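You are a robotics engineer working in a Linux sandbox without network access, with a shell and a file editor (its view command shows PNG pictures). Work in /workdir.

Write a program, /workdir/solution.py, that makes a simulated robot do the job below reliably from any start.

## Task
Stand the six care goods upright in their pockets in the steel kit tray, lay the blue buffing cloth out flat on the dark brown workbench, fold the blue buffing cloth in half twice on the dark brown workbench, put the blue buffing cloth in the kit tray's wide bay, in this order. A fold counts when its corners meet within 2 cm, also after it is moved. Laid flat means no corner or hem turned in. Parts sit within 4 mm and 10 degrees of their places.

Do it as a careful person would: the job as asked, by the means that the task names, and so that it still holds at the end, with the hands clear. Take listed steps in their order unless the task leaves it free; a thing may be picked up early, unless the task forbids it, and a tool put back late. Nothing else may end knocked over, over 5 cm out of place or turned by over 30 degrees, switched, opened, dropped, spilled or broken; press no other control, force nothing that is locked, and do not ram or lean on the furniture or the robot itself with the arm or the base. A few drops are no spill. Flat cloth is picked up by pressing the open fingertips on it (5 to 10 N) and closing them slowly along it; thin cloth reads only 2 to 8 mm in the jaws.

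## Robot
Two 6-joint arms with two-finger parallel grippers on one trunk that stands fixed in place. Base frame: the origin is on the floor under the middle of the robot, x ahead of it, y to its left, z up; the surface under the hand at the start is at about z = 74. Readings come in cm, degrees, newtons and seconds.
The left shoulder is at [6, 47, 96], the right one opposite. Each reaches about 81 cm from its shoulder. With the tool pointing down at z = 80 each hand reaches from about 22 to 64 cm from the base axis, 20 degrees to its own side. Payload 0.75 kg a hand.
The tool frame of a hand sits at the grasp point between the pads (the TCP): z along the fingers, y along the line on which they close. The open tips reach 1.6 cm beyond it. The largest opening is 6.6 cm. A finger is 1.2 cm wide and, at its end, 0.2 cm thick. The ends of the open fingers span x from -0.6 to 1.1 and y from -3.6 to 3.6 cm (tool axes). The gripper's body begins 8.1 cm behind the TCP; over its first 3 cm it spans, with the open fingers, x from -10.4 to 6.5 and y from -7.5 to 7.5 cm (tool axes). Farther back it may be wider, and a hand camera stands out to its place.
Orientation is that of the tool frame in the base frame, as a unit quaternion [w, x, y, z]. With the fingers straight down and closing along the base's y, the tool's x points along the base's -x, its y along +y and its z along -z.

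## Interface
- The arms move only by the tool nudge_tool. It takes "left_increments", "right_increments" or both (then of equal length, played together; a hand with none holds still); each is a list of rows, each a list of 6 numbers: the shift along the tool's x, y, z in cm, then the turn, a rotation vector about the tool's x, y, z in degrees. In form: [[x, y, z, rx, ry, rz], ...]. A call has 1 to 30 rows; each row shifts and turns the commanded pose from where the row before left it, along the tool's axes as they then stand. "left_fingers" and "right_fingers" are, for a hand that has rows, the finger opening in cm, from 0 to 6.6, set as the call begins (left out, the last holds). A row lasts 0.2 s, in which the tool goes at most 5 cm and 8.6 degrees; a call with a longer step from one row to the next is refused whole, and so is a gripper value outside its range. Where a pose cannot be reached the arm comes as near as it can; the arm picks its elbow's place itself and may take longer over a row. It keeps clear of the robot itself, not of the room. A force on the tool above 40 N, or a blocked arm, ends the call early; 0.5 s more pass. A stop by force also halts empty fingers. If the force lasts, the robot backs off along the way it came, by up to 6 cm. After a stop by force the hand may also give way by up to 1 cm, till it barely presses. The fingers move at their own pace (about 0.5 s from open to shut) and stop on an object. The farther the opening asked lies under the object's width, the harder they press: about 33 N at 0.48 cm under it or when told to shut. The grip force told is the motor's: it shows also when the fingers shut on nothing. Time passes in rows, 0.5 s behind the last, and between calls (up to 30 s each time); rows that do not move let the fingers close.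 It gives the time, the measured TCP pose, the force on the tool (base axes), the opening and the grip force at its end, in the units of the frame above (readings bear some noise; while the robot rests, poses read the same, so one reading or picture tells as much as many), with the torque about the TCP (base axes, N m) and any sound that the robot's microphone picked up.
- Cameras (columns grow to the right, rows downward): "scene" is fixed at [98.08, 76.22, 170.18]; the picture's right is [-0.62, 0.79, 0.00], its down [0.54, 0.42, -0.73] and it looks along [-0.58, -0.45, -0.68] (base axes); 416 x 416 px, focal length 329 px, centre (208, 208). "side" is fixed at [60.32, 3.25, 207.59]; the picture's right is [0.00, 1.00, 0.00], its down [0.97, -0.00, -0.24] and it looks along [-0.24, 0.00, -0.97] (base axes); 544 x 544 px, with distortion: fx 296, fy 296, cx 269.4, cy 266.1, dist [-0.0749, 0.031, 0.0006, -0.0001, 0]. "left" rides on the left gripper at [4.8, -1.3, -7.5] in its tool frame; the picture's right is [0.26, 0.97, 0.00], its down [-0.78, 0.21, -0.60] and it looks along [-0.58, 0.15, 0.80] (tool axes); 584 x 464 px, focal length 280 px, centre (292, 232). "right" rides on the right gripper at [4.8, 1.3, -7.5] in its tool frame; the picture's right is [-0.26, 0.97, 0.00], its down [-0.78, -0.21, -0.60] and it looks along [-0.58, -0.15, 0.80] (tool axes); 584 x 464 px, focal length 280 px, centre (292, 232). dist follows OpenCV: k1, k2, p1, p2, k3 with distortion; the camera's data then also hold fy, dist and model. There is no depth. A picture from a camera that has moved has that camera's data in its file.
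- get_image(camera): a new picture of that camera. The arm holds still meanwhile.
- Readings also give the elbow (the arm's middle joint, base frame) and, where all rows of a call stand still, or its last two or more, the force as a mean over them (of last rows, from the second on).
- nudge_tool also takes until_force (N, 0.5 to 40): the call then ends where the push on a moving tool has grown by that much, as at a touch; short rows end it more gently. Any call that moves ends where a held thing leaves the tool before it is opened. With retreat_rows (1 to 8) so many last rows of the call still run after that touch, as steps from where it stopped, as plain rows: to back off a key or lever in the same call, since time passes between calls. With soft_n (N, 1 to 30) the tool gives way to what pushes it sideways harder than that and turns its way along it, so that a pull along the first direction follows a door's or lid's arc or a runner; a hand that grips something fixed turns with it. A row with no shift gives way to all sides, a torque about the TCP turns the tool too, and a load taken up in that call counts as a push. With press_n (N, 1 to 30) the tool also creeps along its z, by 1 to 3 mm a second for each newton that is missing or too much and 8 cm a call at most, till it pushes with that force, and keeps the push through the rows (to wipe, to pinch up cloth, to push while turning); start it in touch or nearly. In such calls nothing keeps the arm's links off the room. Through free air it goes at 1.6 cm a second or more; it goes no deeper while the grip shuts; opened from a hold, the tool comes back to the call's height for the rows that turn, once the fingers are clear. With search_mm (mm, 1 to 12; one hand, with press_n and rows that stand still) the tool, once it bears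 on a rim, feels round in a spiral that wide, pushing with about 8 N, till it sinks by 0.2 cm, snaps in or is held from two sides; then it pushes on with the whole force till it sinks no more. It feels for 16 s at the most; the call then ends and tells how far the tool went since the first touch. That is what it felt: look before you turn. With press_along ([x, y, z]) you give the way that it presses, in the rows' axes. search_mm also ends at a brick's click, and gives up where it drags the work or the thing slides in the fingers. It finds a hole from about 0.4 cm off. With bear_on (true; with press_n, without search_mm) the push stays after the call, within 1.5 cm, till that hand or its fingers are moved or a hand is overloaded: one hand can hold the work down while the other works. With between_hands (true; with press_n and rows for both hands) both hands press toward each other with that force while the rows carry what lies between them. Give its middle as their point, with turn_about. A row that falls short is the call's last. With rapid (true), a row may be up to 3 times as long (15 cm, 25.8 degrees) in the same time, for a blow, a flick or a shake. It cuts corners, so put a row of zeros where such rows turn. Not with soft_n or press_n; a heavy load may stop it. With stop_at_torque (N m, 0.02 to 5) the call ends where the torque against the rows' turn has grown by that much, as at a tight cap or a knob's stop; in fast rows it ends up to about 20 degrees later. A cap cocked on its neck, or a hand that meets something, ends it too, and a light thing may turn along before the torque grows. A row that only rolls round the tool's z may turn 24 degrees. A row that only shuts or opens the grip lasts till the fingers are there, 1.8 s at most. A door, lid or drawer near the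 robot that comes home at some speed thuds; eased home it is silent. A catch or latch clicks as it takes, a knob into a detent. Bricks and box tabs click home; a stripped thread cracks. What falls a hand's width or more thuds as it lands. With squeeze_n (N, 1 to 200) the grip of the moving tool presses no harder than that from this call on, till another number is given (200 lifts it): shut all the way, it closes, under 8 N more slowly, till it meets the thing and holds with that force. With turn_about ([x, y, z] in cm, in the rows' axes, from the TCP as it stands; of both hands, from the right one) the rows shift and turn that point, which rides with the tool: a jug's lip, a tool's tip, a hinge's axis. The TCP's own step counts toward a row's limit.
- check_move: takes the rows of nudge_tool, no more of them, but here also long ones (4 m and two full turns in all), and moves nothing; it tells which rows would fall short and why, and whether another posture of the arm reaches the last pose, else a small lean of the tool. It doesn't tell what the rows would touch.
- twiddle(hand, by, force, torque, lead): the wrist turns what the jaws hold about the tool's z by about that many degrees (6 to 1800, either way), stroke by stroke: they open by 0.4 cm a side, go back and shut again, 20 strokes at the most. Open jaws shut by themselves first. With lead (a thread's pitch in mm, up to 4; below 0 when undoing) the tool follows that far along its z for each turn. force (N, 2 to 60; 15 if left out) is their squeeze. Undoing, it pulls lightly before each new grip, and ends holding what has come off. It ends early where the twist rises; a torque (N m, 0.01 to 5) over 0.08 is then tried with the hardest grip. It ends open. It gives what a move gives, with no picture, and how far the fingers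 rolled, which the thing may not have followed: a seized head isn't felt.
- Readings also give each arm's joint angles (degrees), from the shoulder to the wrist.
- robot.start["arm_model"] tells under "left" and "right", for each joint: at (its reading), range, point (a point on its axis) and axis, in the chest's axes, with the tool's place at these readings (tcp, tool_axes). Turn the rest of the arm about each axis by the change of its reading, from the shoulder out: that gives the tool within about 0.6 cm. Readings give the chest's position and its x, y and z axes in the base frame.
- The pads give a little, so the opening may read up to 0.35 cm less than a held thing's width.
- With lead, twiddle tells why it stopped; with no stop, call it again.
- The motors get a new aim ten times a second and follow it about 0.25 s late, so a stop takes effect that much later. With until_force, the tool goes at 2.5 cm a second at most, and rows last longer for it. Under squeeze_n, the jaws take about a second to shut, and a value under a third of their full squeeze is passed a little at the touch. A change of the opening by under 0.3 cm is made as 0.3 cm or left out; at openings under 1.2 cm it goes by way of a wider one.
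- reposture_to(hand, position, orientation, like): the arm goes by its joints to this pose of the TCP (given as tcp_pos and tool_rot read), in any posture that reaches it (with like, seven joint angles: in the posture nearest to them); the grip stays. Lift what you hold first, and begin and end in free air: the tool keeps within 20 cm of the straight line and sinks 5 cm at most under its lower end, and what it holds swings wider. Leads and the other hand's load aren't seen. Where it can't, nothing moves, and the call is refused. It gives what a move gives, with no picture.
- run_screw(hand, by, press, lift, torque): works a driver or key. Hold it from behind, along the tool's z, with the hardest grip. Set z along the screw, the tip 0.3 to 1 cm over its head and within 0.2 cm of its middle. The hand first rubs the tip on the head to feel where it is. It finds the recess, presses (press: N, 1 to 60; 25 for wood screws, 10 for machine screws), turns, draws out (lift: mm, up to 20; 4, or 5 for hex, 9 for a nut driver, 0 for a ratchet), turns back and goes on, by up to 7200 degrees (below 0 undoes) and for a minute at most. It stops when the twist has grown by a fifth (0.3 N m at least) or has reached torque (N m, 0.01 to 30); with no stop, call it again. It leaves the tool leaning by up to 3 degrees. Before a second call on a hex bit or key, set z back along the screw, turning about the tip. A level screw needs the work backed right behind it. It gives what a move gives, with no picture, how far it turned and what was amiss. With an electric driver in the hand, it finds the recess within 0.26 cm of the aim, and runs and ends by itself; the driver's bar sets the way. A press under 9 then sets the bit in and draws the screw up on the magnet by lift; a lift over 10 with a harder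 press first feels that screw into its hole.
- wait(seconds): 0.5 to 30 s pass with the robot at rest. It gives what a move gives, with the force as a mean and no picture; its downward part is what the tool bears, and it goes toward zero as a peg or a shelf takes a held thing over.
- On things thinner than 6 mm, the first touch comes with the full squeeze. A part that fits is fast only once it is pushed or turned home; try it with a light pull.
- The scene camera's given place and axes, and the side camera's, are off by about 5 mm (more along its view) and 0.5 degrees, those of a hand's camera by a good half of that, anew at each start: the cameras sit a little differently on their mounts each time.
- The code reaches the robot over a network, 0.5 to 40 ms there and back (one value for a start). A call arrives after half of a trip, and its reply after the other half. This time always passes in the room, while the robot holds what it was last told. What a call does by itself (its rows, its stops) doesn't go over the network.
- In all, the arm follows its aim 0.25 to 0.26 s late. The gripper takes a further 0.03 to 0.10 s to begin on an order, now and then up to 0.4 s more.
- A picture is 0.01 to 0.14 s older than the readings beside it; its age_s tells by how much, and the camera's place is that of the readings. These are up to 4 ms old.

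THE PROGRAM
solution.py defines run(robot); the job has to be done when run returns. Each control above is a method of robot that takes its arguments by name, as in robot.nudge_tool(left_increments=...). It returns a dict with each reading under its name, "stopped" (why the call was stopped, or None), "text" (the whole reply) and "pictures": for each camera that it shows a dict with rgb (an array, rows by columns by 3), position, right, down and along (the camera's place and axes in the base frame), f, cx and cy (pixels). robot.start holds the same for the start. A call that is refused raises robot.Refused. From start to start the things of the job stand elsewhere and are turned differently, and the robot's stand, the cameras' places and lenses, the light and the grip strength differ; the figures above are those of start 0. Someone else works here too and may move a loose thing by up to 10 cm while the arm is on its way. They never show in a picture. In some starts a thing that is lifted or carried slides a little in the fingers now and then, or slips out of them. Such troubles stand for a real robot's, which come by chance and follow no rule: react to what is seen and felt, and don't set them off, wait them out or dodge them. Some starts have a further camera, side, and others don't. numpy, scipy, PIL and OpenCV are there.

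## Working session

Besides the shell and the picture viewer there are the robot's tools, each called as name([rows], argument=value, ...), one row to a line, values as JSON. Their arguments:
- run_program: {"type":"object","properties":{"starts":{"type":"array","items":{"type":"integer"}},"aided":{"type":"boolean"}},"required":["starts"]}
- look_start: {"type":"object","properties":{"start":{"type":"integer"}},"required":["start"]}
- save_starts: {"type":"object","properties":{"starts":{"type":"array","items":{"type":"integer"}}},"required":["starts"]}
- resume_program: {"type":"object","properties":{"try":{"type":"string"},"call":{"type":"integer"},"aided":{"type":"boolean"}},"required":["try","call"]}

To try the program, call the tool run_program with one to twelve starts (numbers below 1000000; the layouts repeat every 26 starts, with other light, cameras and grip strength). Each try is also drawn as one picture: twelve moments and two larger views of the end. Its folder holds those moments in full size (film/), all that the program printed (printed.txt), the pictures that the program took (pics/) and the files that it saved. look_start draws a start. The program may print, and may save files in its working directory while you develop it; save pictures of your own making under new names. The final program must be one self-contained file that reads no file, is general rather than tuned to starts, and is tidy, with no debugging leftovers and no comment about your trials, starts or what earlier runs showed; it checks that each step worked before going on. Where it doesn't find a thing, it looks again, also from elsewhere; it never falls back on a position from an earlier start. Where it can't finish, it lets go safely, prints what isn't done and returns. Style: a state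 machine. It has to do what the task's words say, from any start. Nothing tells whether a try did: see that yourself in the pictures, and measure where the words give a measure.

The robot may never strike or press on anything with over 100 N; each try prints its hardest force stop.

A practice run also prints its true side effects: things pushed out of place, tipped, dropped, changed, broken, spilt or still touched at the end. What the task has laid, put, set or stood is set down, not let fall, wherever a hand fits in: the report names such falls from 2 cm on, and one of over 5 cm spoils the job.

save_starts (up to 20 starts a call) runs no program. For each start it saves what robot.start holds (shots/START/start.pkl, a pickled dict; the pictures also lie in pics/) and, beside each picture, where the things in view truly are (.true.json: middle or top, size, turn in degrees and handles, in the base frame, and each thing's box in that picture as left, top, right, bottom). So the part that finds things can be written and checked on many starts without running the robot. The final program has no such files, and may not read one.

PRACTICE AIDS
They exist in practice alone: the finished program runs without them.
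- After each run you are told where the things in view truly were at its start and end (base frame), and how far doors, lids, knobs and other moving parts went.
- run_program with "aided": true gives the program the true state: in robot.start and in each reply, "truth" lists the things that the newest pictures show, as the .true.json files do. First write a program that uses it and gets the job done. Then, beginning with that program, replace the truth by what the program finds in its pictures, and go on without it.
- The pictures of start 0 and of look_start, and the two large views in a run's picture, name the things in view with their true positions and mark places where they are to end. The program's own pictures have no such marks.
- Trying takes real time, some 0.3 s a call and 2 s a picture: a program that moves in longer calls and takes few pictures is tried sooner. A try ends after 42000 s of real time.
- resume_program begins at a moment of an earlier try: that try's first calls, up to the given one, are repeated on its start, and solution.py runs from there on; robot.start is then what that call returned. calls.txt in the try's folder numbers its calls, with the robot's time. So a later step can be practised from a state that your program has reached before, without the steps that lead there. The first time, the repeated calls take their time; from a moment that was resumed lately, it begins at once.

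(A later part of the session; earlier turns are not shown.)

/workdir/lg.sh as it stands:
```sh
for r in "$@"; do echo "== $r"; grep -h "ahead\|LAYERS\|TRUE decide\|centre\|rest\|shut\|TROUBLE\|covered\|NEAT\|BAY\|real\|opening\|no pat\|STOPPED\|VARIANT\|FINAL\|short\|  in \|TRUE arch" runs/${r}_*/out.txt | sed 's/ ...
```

resume_program(try="192_start113", call=218, aided=true)

```text
start 113: the program ran to its end; ended at 435 s after 24 calls; force stops 0; side effects: none; picture: runs/199_start113/film.png
truly, at the start (base frame, cm): steel kit tray middle [37.7, 30.6, 75.4], turned -90.0 degrees; polish bottle middle [58.1, 51.8, 78.4], turned -51.0 degrees; wax jar middle [66.2, 19.2, 76.0], turned 170.0 degrees; buffing bar middle [59.6, 37.8, 77.1], turned -96.0 degrees; buffing bar middle [75.8, 47.4, 77.1], turned 123.0 degrees; scouring block middle [58.9, 43.6, 76.3], turned 135.0 degrees; hand brush middle [54.4, 17.9, 76.5], turned -58.0 degrees; blue buffing cloth middle [44.3, -0.5, 76.3], its own corners [[46.8, -5.8, 74.1], [55.5, -4.8, 74.1], [48.4, -5.8, 78.7], [31.8, 4.2, 74.1]], 21% lying open; dark brown workbench top [60.0, -20.5, 74.0], turned -90.0 degrees; kit tray's wide bay top [37.6, 27.1, 74.4], turned -90.0 degrees
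truly, at the end (base frame, cm): steel kit tray middle [37.7, 30.6, 75.4], turned -90.0 degrees; polish bottle middle [58.1, 51.8, 78.4], turned -51.0 degrees; wax jar middle [66.2, 19.2, 76.0], turned 170.0 degrees; buffing bar middle [59.6, 37.8, 77.1], turned -96.0 degrees; buffing bar middle [75.8, 47.4, 77.1], turned 123.0 degrees; scouring block middle [58.9, 43.6, 76.3], turned 135.0 degrees; hand brush middle [54.4, 17.9, 76.5], turned -58.0 degrees; blue buffing cloth middle [35.0, -12.8, 74.4], its own corners [[40.7, -2.8, 74.2], [41.0, -2.9, 74.4], [41.3, -2.5, 74.7], [41.1, -3.5, 74.7]], 26% lying open; dark brown workbench top [60.0, -20.5, 74.0], turned -90.0 degrees; kit tray's wide bay top [37.6, 27.1, 74.4], turned -90.0 degrees; washer middle [70.8, -24.7, 76.0], turned -90.0 degrees; washer middle [73.0, -26.3, 76.8], turned -90.0 degrees; wide washer middle [75.7, -23.0, 76.0], turned 131.0 degrees; wide washer middle [72.2, -29.5, 76.6], turned -88.0 degrees; washer middle [71.2, -32.3, 76.0], turned -90.0 degrees; washer middle [76.0, -26.2, 76.0], turned 164.0 degrees
```

resume_program(try="192_start113", call=218, aided=true)

```text
start 113: the program ran to its end; ended at 434 s after 23 calls; force stops 0; side effects: none; picture: runs/200_start113/film.png
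truly, at the start (base frame, cm): steel kit tray middle [37.7, 30.6, 75.4], turned -90.0 degrees; polish bottle middle [58.1, 51.8, 78.4], turned -51.0 degrees; wax jar middle [66.2, 19.2, 76.0], turned 170.0 degrees; buffing bar middle [59.6, 37.8, 77.1], turned -96.0 degrees; buffing bar middle [75.8, 47.4, 77.1], turned 123.0 degrees; scouring block middle [58.9, 43.6, 76.3], turned 135.0 degrees; hand brush middle [54.4, 17.9, 76.5], turned -58.0 degrees; blue buffing cloth middle [44.3, -0.5, 76.3], its own corners [[46.8, -5.8, 74.1], [55.5, -4.8, 74.1], [48.4, -5.8, 78.7], [31.8, 4.2, 74.1]], 21% lying open; dark brown workbench top [60.0, -20.5, 74.0], turned -90.0 degrees; kit tray's wide bay top [37.6, 27.1, 74.4], turned -90.0 degrees
truly, at the end (base frame, cm): steel kit tray middle [37.7, 30.6, 75.4], turned -90.0 degrees; polish bottle middle [58.1, 51.8, 78.4], turned -51.0 degrees; wax jar middle [66.2, 19.2, 76.0], turned 170.0 degrees; buffing bar middle [59.6, 37.8, 77.1], turned -96.0 degrees; buffing bar middle [75.8, 47.4, 77.1], turned 123.0 degrees; scouring block middle [58.9, 43.6, 76.3], turned 135.0 degrees; hand brush middle [54.4, 17.9, 76.5], turned -58.0 degrees; blue buffing cloth middle [34.9, -13.1, 74.4], its own corners [[40.7, -3.0, 74.2], [41.0, -3.1, 74.4], [41.5, -2.9, 74.7], [40.9, -3.6, 74.7]], 27% lying open; dark brown workbench top [60.0, -20.5, 74.0], turned -90.0 degrees; kit tray's wide bay top [37.6, 27.1, 74.4], turned -90.0 degrees; washer middle [70.8, -24.7, 76.0], turned -90.0 degrees; washer middle [73.0, -26.3, 76.8], turned -90.0 degrees; wide washer middle [75.7, -23.0, 76.0], turned 131.0 degrees; wide washer middle [72.2, -29.5, 76.6], turned -88.0 degrees; washer middle [71.2, -32.3, 76.0], turned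 -90.0 degrees; washer middle [76.0, -26.2, 76.0], turned 164.0 degrees
```

```bash
cd /workdir && ./lg.sh 197 198 199 200 | grep -v "before\|ahead\|rest\|real"
```

```text
== 197
[218] VARIANT gather2=4.0
[233]   in [1.57 0.56]
[234]   shut 0.16
[236] TRUE short in [39.6 39.4 35.8 21.9] side [ 6.6  6.8  7.3 10.9] z [0.2 0.4 3.6 0.1] top 79.5 max 18.2
[242] LAYERS laid   est [ 0.5 -0.4] 0.6  | true [0, 1, 2, 3] end [-0.1  0.1 -0.  14.8] side [ 0.9  0.6  0.3 -3.4] z [0.2 0.5 0.9 0.1] max 15.4
== 198
[218] VARIANT inset2=8.4
[233]   in [1.63 0.59]
[234]   shut 0.24
[236] TRUE short in [39.6 39.3 37.8 37. ] side [7.4 7.7 7.6 6.6] z [0.2 0.4 2.7 2.8] top 79.6 max 3.7
[242] LAYERS laid   est [0.9 0.8] 1.2  | true [0, 1, 2, 3] end [0.2 0.4 0.  0.7] side [1.  0.7 0.3 1.1] z [0.1 0.4 0.7 0.7] max 1.1
== 199
[218] VARIANT gather2=4.0
[233]   in [1.6  0.55]
[234]   shut 0.20
[236] TRUE short in [39.7 39.5 36.9 36.3] side [6.4 6.7 7.1 6.6] z [0.2 0.4 4.2 3.7] top 79.4 max 4.9
[242] LAYERS laid   est [ 1.4 -0.1] 1.4  | true [0, 1, 2, 3] end [ 0.1  0.3 -0.1  0.9] side [0.9 0.6 0.2 0.5] z [0.2 0.4 0.7 0.7] max 1.0
== 200
[218] VARIANT inset2=8.4
[232]   in [1.59 0.49]
[233]   shut 0.23
[235] TRUE short in [39.6 39.4 37.9 37. ] side [7.4 7.7 7.6 6.8] z [0.2 0.4 2.5 2.7] top 79.4 max 3.6
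[241] LAYERS laid   est [1.1 0.5] 1.2  | true [0, 1, 2, 3] end [-0.   0.1 -0.1  0.6] side [1.1 0.8 0.3 1. ] z [0.2 0.4 0.7 0.7] max 0.9
```

```bash
cd /workdir && ls && wc -l src/*.py && cat opts.txt variants.txt && mkdir -p bak/src_200 && cp src/*.py bak/src_200/
```

```text
allsim.sh
an.py
av.py
ba.py
bak
bay.py
be.py
bv.py
cl.sh
curl.py
cv.py
cz.py
cz2.py
cz3.py
dg.py
dry.py
ed.py
exp
f1.py
f1s.py
f2s.py
fit1.py
fit2.py
fit3.py
fit4.py
fl.py
flats.py
fy.py
hv.py
lay.py
lg.sh
look.sh
mk.sh
mkstate.py
mkv.py
mont.py
mouth.py
multi.sh
mv.py
o.sh
off.py
ofl.py
opts.txt
out.txt
pdiag.py
pics
plan_test.py
pm.py
pv.py
runs
sc.py
sc2.py
sh.py
shots
show.sh
sidecrop.py
sim.py
sm.sh
solution.py
src
ss.py
st.py
start0
strip.py
sv.py
t.py
t1.py
t2.py
t3.py
t4.py
t5.py
t6.py
t_17.py
t_c.py
t_g.py
t_h.py
t_p.py
t_w.py
tc.py
tl.py
tsheet.py
tv.py
two.py
v
variants.txt
wv.py
z.py
zm.py
zv.py
   187 src/a_base.py
   188 src/b_cam.py
   373 src/c_arm.py
   297 src/d_tray.py
    36 src/dev.py
    86 src/dev2.py
   150 src/dev3.py
   239 src/e_goods.py
   359 src/f_plan.py
   273 src/g_sheet.py
   495 src/h_hold.py
   345 src/i_lay.py
   420 src/j_job.py
   423 src/k_cloth.py
  3871 total
goods=0,gate=0,again=0,real=1,once=1
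gather2=4.0
inset2=8.4
```

```bash
cd /workdir && cat src/k_cloth.py
```

```text
CLOTH_STEPS = ["lay the cloth out flat", "fold it in half", "fold it in half again", "put it in the wide bay"]
LAYINGS = 120


class ClothJob(Machine):
    """Goes through the cloth's steps, looking at it after each. `done` counts those that hold; a spoilt one sets it back."""

    def __init__(self, job):
        super().__init__()
        self.job, self.body, self.world = job, job.body, job.world
        self.left, self.right = self.arms = job.body.arms
        self.hands = Hands(job.body, job.calibration)
        self.lookouts, self.sheet, self.done, self.holds, self.last_held = [], None, 0, [None], None
        self.expected = CLOTH_POINTS[::8, ::8][self.world.to_cloth[::8, ::8] < 2]
        self.open_side = self.open_end = np.zeros(3)
        self.white = self.covered = None

    def tries(self, step):
        """Count a try at a step. Returns how many there have been since the cloth was last laid out."""
        self.attempts[step, self.attempts["laying"]] += 1
        return self.attempts[step, self.attempts["laying"]]

    # looking

    def find_lookouts(self):
        """Joints at which either hand looks down on the bench from high above, each with the view that it would have."""
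        for arm in self.arms:
            for x, y, yaw, lean in itertools.product(range(26, 60, 8), range(-25, 66, 10), (0, -90), (0, 18)):
                q = arm.joints_for(Pose((x, y * arm.sign, 106), pointing_down(yaw * arm.sign, lean)), np.zeros(6))
                if q is not None:
                    self.lookouts.append((arm, q, self.hands.outlook(arm, q)))

    def survey(self, wanted):
        """Look from above until the wanted points and the cloth's whole outline are charted. Returns the views."""
        sheet, views = Sheet(self.world), []
        for _ in range(12):
            groups = [wanted] if sheet.outline is None else [wanted, sheet.outline[::8], sheet.unseen()[::4]]
            points = np.vstack(groups)
            lacking = lambda shown: over(1, shown / 0.013)
            before = lacking(on_chart(sheet.sharpness, points))
            gains = [over(before, lacking(sharpness(view, points))).sum() * (1 - norm(arm.tool.p - view.pose.p) / 200)
                     for arm, _, view in self.lookouts]
            if max(gains) < (0.5 if len(sheet.unseen()) else 2 + 0.02 * len(wanted)):
                break
            arm, q, _ = self.lookouts[int(np.argmax(gains))]
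            self.body.park(self.body.other(arm))
            self.body.rise(arm)
            self.body.travel(arm, q, fingers=OPEN)
            views.append(self.body.look(arm))
            sheet.add(views[-1])
        self.sheet = sheet
        return views

    def chart_bench(self):
        """Find the cloth, and where the bench has room for it."""
        if not self.lookouts:
            self.find_lookouts()
        self.job.locate_tray()
        wanted = box_points(np.arange(20, 74, 2.5), np.arange(-58, max(self.world.tray.p[1], 20) + 15 * self.attempts["search"], 2.5), (BENCH,))
        views = self.survey(wanted)
        if self.sheet.outline is None:
            if not self.attempt("search", 3):
                return None
            return self.chart_bench
        self.world.chart_rim(views)
        self.world.chart_room(views, self.sheet.mask > 0)
        return self.decide

    def inspect(self):
        self.survey(self.expected)
        return self.chart_bench if self.sheet.outline is None else self.decide

    def close_up(self, view, height):
        """The cloth as a single view shows it."""
        sheet = Sheet(self.world, [view], height)
        if sheet.outline is None:
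            raise Trouble("the cloth does not lie where it was seen")
        return sheet

    def lies_as(self, size, limits, corner=None):
        """Whether the cloth fills a rectangle of that size, within limits on how it strays."""
        strays = self.sheet.strays(size, corner or self.sheet.corner)
        P('  shape', self.sheet.rectangle()[1], np.round(strays, 2))
        return (strays < limits).all()

    def decide(self):
        """Go on from the last step whose result the bench shows."""
        self.expected = CLOTH_POINTS[::8, ::8][self.sheet.depth[::8, ::8] > -1]
        CLOTH('decide')
        SHOW(self)
        if self.done == 2 and self.lies_as(vec(WIDTH / 2, LENGTH), (1.5, 1.5, 2.8)) and self.creased_evenly():
            return self.fold_again
        if self.done == 3 and self.lies_as(vec(WIDTH / 2, LENGTH / 2), (1.8, 2.0, 2.5)):
            return self.stow
        self.done = 0
        if self.lies_as(vec(WIDTH, LENGTH), (1.4, 2.8, 1.3), self.sheet.hems_meet):
            return self.groom
        return self.pull if self.open_end.any() else self.lay_again()

    def creased_evenly(self):
        """Whether the strip's crease lies on the cloth's middle line at both ends, so that its layers are equally wide."""
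        frame = self.sheet.rectangle()[0]
        far = np.sign(frame.R[:, 0] @ self.open_side)
        return all([self.sheet.creased_on_line(self.sheet.corner(-far, left)[0], far * frame.R[:, 0], -left * frame.R[:, 1]) for left in (-1, 1)])

    def expect(self, lay, depth, length):
        self.expected = lay.frame.apply(box_points(*[np.arange(-size / 2, size / 2, 2.0) for size in (depth, length)], (0,)))

    def make_room(self, state):
        """The hands cannot go on where the cloth lies: begin again with `state`, and shun that place."""
        P('TROUBLE cramped', self.sheet.rectangle()[0].p)
        self.world.cramped.append(self.sheet.rectangle()[0].p)
        self.done = 0
        return state

    # laying it flat

    def take(self, carry, marks, guide=None):
        """Pinch the cloth with each hand in turn, after it has sighted it round a mark. Returns the carry as it is held."""
        hands, pinches = self.hands, {}
        order = sorted(zip(carry.pinches, marks), key=lambda pair: norm(pair[0].arm.tool.p - pair[0].point))
        self.body.park(self.body.other(order[0][0].arm))
        for pinch, mark in order:
            inward = (carry.middle if carry.behind is None else carry.behind) - pinch.point
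            shift = hands.sight_line(self.sheet, pinch, mark, guide) if guide else hands.sight(self.sheet, pinch, mark)
            pinches[pinch.arm] = hands.pinch(pinch.shifted(shift), inward, guide)
        return Carry([pinches[arm] for arm in carry.arms], carry.behind)

    def spread(self):
        """Take the cloth by a long hem if one shows, else by its far ends, and lay it out.

        The same hold would leave the same flaws, so it changes from round to round."""
        if not self.attempt("laying", LAYINGS):
            return None
        world, sheet = self.world, self.sheet
        share, last = sheet.area / (LENGTH * WIDTH), self.holds[-1]
        doubtful = 6.5 if share > 0.62 else {"ends": 6.5, "hem": 3}.get(last, 5) if share > 0.36 else 0
        doubtful *= self.holds[-5:] != ["hem"] * 5
        hems = [entry for entry in long_hems(sheet, None if last in ("corner", "ends") else self.last_held)
                if entry[0] < doubtful + 4 * (share > 0.85)][:3]
        P('SPREAD area %.2f' % share, [(round(d, 1), a[:2].round(), b[:2].round()) for d, a, b in hems[:3]])
        drawn_out = last == "corner" or last != "ends" and norm(np.subtract(*far_ends(sheet))) > 42
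        if not hems and not drawn_out:
            return self.pull
        plans = (plan_spreading(world, self.arms, sheet, ends, True, turned) for turned in (False, True) for _, *ends in hems)
        plan = next(filter(None, plans), None)
        hold = "ends" if plan is None else "over" if plan.turned else "again" if share > 0.8 else "hem"
        if hems and plan is None:
            self.make_room(None)
        plan = plan or plan_spreading(world, self.arms, sheet, far_ends(sheet), False)
        return self.make_room(self.pull) if plan is None else self.lay_out(plan, hold)

    def turn_over(self):
        """Lay the cloth with its other face up. What curls downward tucks under at each landing; turned up, it opens."""
        if not self.attempt("laying", LAYINGS):
            return None
        plans = (plan_spreading(self.world, self.arms, self.sheet, ends, True, True) for doubt, *ends in long_hems(self.sheet, None)[:3] if doubt < 9)
        plan = next(filter(None, plans), None)
        return self.spread if plan is None else self.lay_out(plan, "over")

    def lay_out(self, plan, hold):
        """Take the cloth in both hands, stretch it and lay it down trailing."""
        hands, lay = self.hands, plan.lay
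        P(' plan', plan.ends[0][:2], plan.ends[1][:2], [(p.point[:2], round(p.yaw), p.lean) for p in plan.carry.pinches], 'lay', lay.frame.p[:2], round(heading(lay.frame.R[:, 0])), lay.way, 'hang', lay.hang, 'cost %.1f' % lay.cost, hold)
        carry = self.take(plan.carry, plan.ends)
        self.open_side = np.zeros(3)
        self.expect(lay, lay.hang + 2, plan.most + 3)
        hands.carry(carry, lay.lifting(carry, plan.least))
        span = hands.stretch(carry, 1.2 if plan.most - plan.least < 10 else 2.2, plan.most)
        self.holds.append(hold)
        self.last_held = lay.frame.apply((lay.end, 0, 0))
        *lowering, landing = lay.lowering(carry, span)
        if hold == "over":
            hands.carry(carry, lowering + [landing + vec(0, 0, 0.8, 0, 0)], 2.0)
        else:
            hands.carry(carry, lowering, 2.0)
            hands.iron(lay.ironing(carry, span))
        hands.let_go(carry, 4.5)
        return self.inspect

    def pull(self):
        """Take the cloth by a corner, to draw it out."""
        if not self.attempt("laying", LAYINGS):
            return None
        sheet = self.sheet
        middle = sheet.outline.mean(0)
        places = sorted(sheet.true_corners(), key=lambda place: (middle - place) @ (self.open_side + self.open_end))
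        self.open_side = self.open_end = np.zeros(3)
        found = Drawing(self.world, self.arms).hold_for(sheet, places + far_ends(sheet) + [middle])
        if found is None:
            raise Trouble("neither hand reaches the cloth")
        place, carry = found
        P('PULL', place[:2], carry.arms[0].side, round(carry.pinches[0].yaw))
        return self.draw_out(self.take(carry, [place]))

    def draw_out(self, carry):
        """Lay the cloth that hangs from one hand out long on the open bench."""
        hands, lay = self.hands, Drawing(self.world, self.arms).lay_for(carry)
        if lay is None:
            raise Trouble("there is no room to draw the cloth out")
        self.expect(lay, 48, 24)
        hands.carry(carry, high_lifting(carry, lay))
        self.holds.append("corner")
        hands.carry(carry, lay.lowering(carry, 0)[:-1], 2.0)
        hands.iron(lay.ironing(carry, 0))
        hands.let_go(carry, 4.5)
        return self.inspect

    def groom(self):
        """Look closely at each corner, to see that none is turned in. Those with one white hem curl most readily, and get a pat."""
        sheet, hands = self.sheet, self.hands
        frame = sheet.rectangle()[0]
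        for arm, far in itertools.product(sorted(self.arms, key=lambda arm: norm(arm.tool.p - frame.p)), (1, -1)):
            corner, ways = sheet.hems_meet(far, arm.sign)[0], -(frame.R[:, :2] * (far, arm.sign)).T
            view, shift = hands.glance(sheet, arm, corner, ways[0], -ways[1])
            corner, missing = self.close_up(view, 0.15).turned_in(corner + shift, ways)
            P('  corner', arm.side, far, 'missing %.2f' % missing); LOG[-1].update(tag='set', at=corner + 3 * unit(ways.sum(0)), note='%.1f' % missing)
            if missing < 2.4 and (missing > 0.9 or sheet.white_hems(far, arm.sign).sum() == 1):
                hands.pat(self.world, arm, corner, unit(ways.sum(0)), 2.9)
                if missing > 0.9:
                    missing = self.close_up(hands.look_from(arm, view.q), 0.15).turned_in(corner, ways)[1]
                    P('  corner', arm.side, far, 'patted %.2f' % missing); LOG[-1].update(tag='set', at=corner + 3 * unit(ways.sum(0)), note='%.1f' % missing)
            if missing > 1.2:
                return self.lay_again()
        CLOTH('groomed')
        self.done, self.holds = 1, [None]
        return self.fold_once

    def lay_again(self):
        """A flaw that outlasts layings is tucked under, and opens only with the cloth turned over; failing that, begin afresh."""
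        share = self.sheet.area / (LENGTH * WIDTH)
        in_a_row = lambda *kinds: len(list(itertools.takewhile(kinds.__contains__, reversed(self.holds))))
        if in_a_row("hem", "again", "over") >= 9:
            return self.pull
        return self.turn_over if share > 0.8 and in_a_row("again") >= (1 if share > 0.93 else 3) else self.spread

    # folding it and putting it away

    def fold_once(self):
        """Lift the cloth by the middles of its short hems, so that its halves hang together, and lay it down as a strip.

        The half that ends beneath also makes the crease's loop, so it gets a little more of the width."""
        plan = self.tries("first fold") <= 3 and plan_first_fold(self.world, self.arms, self.sheet)
        if not plan:
            return self.make_room(self.spread)
        middles, carry, lay = plan
        P('FOLD1', [(p.point[:2], round(p.yaw), p.lean) for p in carry.pinches], 'lay', lay.frame.p[:2], round(heading(lay.frame.R[:, 0])), lay.way, 'cost %.1f' % lay.cost)
        carry = self.take(carry, middles, functools.partial(self.sheet.to_middle, -0.22 * lay.way))
        self.expect(lay, WIDTH / 2 + 3, LENGTH + 3)
        self.hands.carry(carry, lay.lifting(carry, carry.station[4]))
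        span = self.hands.stretch(carry, 1.2, carry.station[4] + 2.5)
        self.hands.carry(carry, lay.lowering(carry, span), 2.0)
        self.hands.let_go(carry, 3.0)
        self.done, self.white = 2, self.sheet.white_hems(-lay.way, 1)
        self.last_held = lay.frame.apply((lay.end, 0, 0))
        self.open_side = -lay.way * lay.frame.R[:, 0]
        return self.inspect

    def fold_again(self):
        """Take the strip's right end by its faces and turn it over onto the left end, looking at the corners there before and after."""
        sheet, hands, arm = self.sheet, self.hands, self.right
        frame = sheet.rectangle()[0]
        far = np.sign(frame.R[:, 0] @ self.open_side)
        side, corners = far * frame.R[:, 0], [sheet.corner(far, left)[0] for left in (-1, 1)]
        grip = self.tries("second fold") <= 3 and plan_second_fold(self.world, arm, corners, side)
        if not grip:
            return self.make_room(self.spread)
        ways = np.array([-grip.inward, -side])
        view, shift = hands.glance(sheet, arm, corners[1], -grip.inward, side)
        LOG[-1].update(tag='before', white=self.white, ways=ways, at=corners[1] + shift)
        lower = self.close_up(view, 0.35).layers(corners[1] + shift, ways, self.white)
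        LAYERS('before', lower, ways)  #D
        if not lower.meet_within(1.8):
            self.done = 0
            return self.spread
        grip = hands.take_by_faces(sheet, grip, 0.12)
        self.done, self.open_end, self.white = 0, grip.inward, ~self.white
        self.turn_end_over(grip, corners[1] + shift)
        self.expected = self.expected[(self.expected - frame.p) @ grip.inward > -2]
        upper = self.neaten(arm, view.q, lower.outer, ways, 0.6)
        self.covered = over(ways @ (lower.top - upper.top), (0.3, 0.0))
        P('FOLD2 covered', self.covered, 'gaps', upper.gaps)
        if upper.meet_within(2.7, self.covered) and norm(self.covered) < 1.8:
            self.done = 3
        return self.inspect

    def turn_end_over(self, grip, corner):
        """Lay the strip's held end on the corner at its other end. That slides a little meanwhile, so look for it before landing."""
        arm, along = grip.arm, unit(corner - grip.corner)
        self.body.move(arm, folding_over(grip, corner)[0][:-2], 2.0, free=False)
        tip = arm.tool.apply(FINGERTIP)
        ahead = hem_ahead(self.body.look(arm), tip, along)
        LOG[-1].update(tag='fly short', target=(corner, -along, grip.side)); P('  rest', ahead and ahead + (tip - corner) @ along); CLOTH('short', grip, False)
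        if ahead:
            corner = corner + (ahead + (tip - corner) @ along) * along
        laying, leaving = folding_over(grip, corner)
        self.hands.lay_down(arm, laying[-2:], leaving)

    def neaten(self, arm, joints, corner, ways, height):
        """Smooth the folded cloth, which lies so high, where it was held, and pat its top corner down.

        Returns its layers as the hand then sees them from these joints."""
        see = lambda: self.close_up(self.hands.look_from(arm, joints), height).layers(corner, ways, self.white)
        layers = see()
        LOG[-1].update(tag='after', white=self.white, ways=ways, at=corner, height=height); LAYERS('laid', layers, ways)
        if norm(layers.gaps) < V.get("neat", 4):
            pinches = (Pinch(self.world, arm, layers.top + (1.5, 5.0) @ ways, heading(ways[0]) + facing) for facing in (0, 180))
            pinch = next((pinch for pinch in pinches if pinch.joints is not None), None)
            if pinch:
                self.hands.smooth(pinch, 3.8)
                LAYERS('smooth', see(), ways); LOG[-1].update(tag='after', white=self.white, ways=ways, at=corner, height=height)  #D
            self.hands.pat(self.world, arm, layers.top + height * UP, unit(ways.sum(0)), 4.5 if layers.flap else 2.9)
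            layers = see()
            LOG[-1].update(tag='after', white=self.white, ways=ways, at=corner, height=height); LAYERS('patted', layers, ways)
        return layers

    def open_corner(self):
        """The folded cloth's open corner, the direction from its open end inward, and that toward its open side."""
        frame = self.sheet.rectangle()[0]
        far, left = np.sign(frame.R[:, 0] @ self.open_side), np.sign(frame.R[:, 1] @ self.open_end)
        return self.sheet.corner(far, left)[0], -left * frame.R[:, 1], far * frame.R[:, 0]

    def stow(self):
        """Take the folded cloth by its faces near its open corner and lay it in the bay. The grip changes from try to try."""
        body, hands, arm = self.body, self.hands, self.left
        tries = self.tries("stow")
        if tries > 6:
            return self.make_room(self.pull)
        self.job.locate_tray()
        (corner, inward, side), (inset, deeper) = self.open_corner(), ((5.1, 0.3), (5.5, 0.0), (5.9, 0.6))[tries % 3]
        found = tries != 4 and plan_stowing_cloth(self.world, self.arms, corner + deeper * inward, inward, side, inset)
        if not found:
            return self.drag
        grip, plan = found
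        P('STOW', grip.corner[:2], grip.facing, grip.askew, grip.stroker.side, grip.stroke.lean, 'chi', np.cross(grip.side, grip.inward)[2])
        grip = hands.take_by_faces(self.sheet, grip, 0.335)
        self.done = 0
        body.move(arm, plan.carrying, 2.5, free=False)
        body.wait(1.0)
        P('  opening', arm.opening)
        hands.lay_down(arm, plan.laying, plan.leaving)
        self.open_side, self.open_end = (about_z(plan.spin) @ way for way in (self.open_side, self.open_end))
        return self.check_bay

    def drag(self):
        """Slide the folded cloth over the bench to where the hands have room to take it."""
        pinches = plan_dragging(self.world, self.arms, *self.open_corner())
        if pinches is None:
            return self.make_room(self.pull)
        first, last = pinches[0], pinches[-1]
        P('DRAG', first.arm.side, first.point[:2], last.point[:2], round(last.yaw - first.yaw))
        self.body.park(self.body.other(first.arm))
        self.hands.set_down_on(first, OPEN)
        self.hands.stroke(pinches, 4)
        spin = about_z(last.yaw - first.yaw)
        self.open_side, self.open_end = spin @ self.open_side, spin @ self.open_end
        self.expected = last.point + (self.expected - first.point) @ spin.T
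        return self.inspect

    def check_bay(self):
        """The job is done if the cloth lies within the bay with its corners together."""
        self.job.locate_tray()
        tray = self.world.tray
        points = tray.apply(box_points(BAY + np.linspace(-10, 10, 7), np.linspace(-12, 12, 7), (FLOOR,)))
        self.expected = points
        self.sheet = Sheet(self.world, [self.hands.look_from(self.left, self.hands.overlook(self.left, points, 87))], 1.2)
        LOG[-1]['tag'] = 'bay'
        CLOTH('FINAL')
        if self.sheet.outline is None:
            return self.inspect
        beyond = np.abs(tray.local(self.sheet.outline)[:, :2] - (BAY, 0)) - (BAY - STRIP_EDGE, TRAY_HALF[1])
        P('BAY beyond', beyond.max(0))
        if beyond.max() < 0.8 and self.lies_as(vec(WIDTH / 2, LENGTH / 2), (2.0, 2.0, 2.5)):
            corner, inward, side = self.open_corner()
            joints = self.hands.over_corner(self.left, corner + UP, inward, side, 86)
            layers = self.neaten(self.left, joints, corner, np.array([inward, -side]), 1.0)
            P('NEAT', layers.meet_within(1.5 + 0.5 * self.attempts["laying"] / LAYINGS, self.covered))
            if layers.meet_within(1.5 + 0.5 * self.attempts["laying"] / LAYINGS, self.covered) and not OPT.get('again'):
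                self.done = 4
                return None
        return self.inspect

    # when a step fails

    def recover(self, state):
        if self.attempt("trouble", 60):
            return self.back_off
        return None if state == self.hands.put_back else self.hands.put_back

    def back_off(self):
        """Lay down what the hands still hold, and look again."""
        body, hands = self.body, self.hands
        holders = [arm for arm in self.arms if hands.holding(arm)]
        pinch = hands.pinches.pop(holders[0], None) if len(holders) == 1 else None
        if pinch and pinch.arm.tool.p[2] > BENCH + 12:
            free = body.other(pinch.arm)
            with contextlib.suppress(Slip):
                body.set_fingers([free], OPEN)
            body.park(free)
            carry = Carry([pinch], pinch.point - vec(0, 20 * pinch.arm.sign, 0))
            carry.station[2] = BENCH + 38
            return self.draw_out(carry)
        hands.put_back()
        return self.inspect

    def undone(self):
        return CLOTH_STEPS[self.done:]


def run(robot):
    goods = Job(robot)
    goods.run(goods.wake)
    cloth_undone = CLOTH_STEPS
    if goods.calibrated(goods.right) and all(thing.pocket is not None for thing in goods.world.things):
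        cloth = ClothJob(goods)
        cloth.run(cloth.chart_bench)
        cloth_undone = cloth.undone()
        goods.run(goods.survey)
    goods.run(goods.withdraw)
    undone = goods.undone() + cloth_undone
    print("Not done: %s." % "; ".join(undone) if undone else "The job is done.")
```

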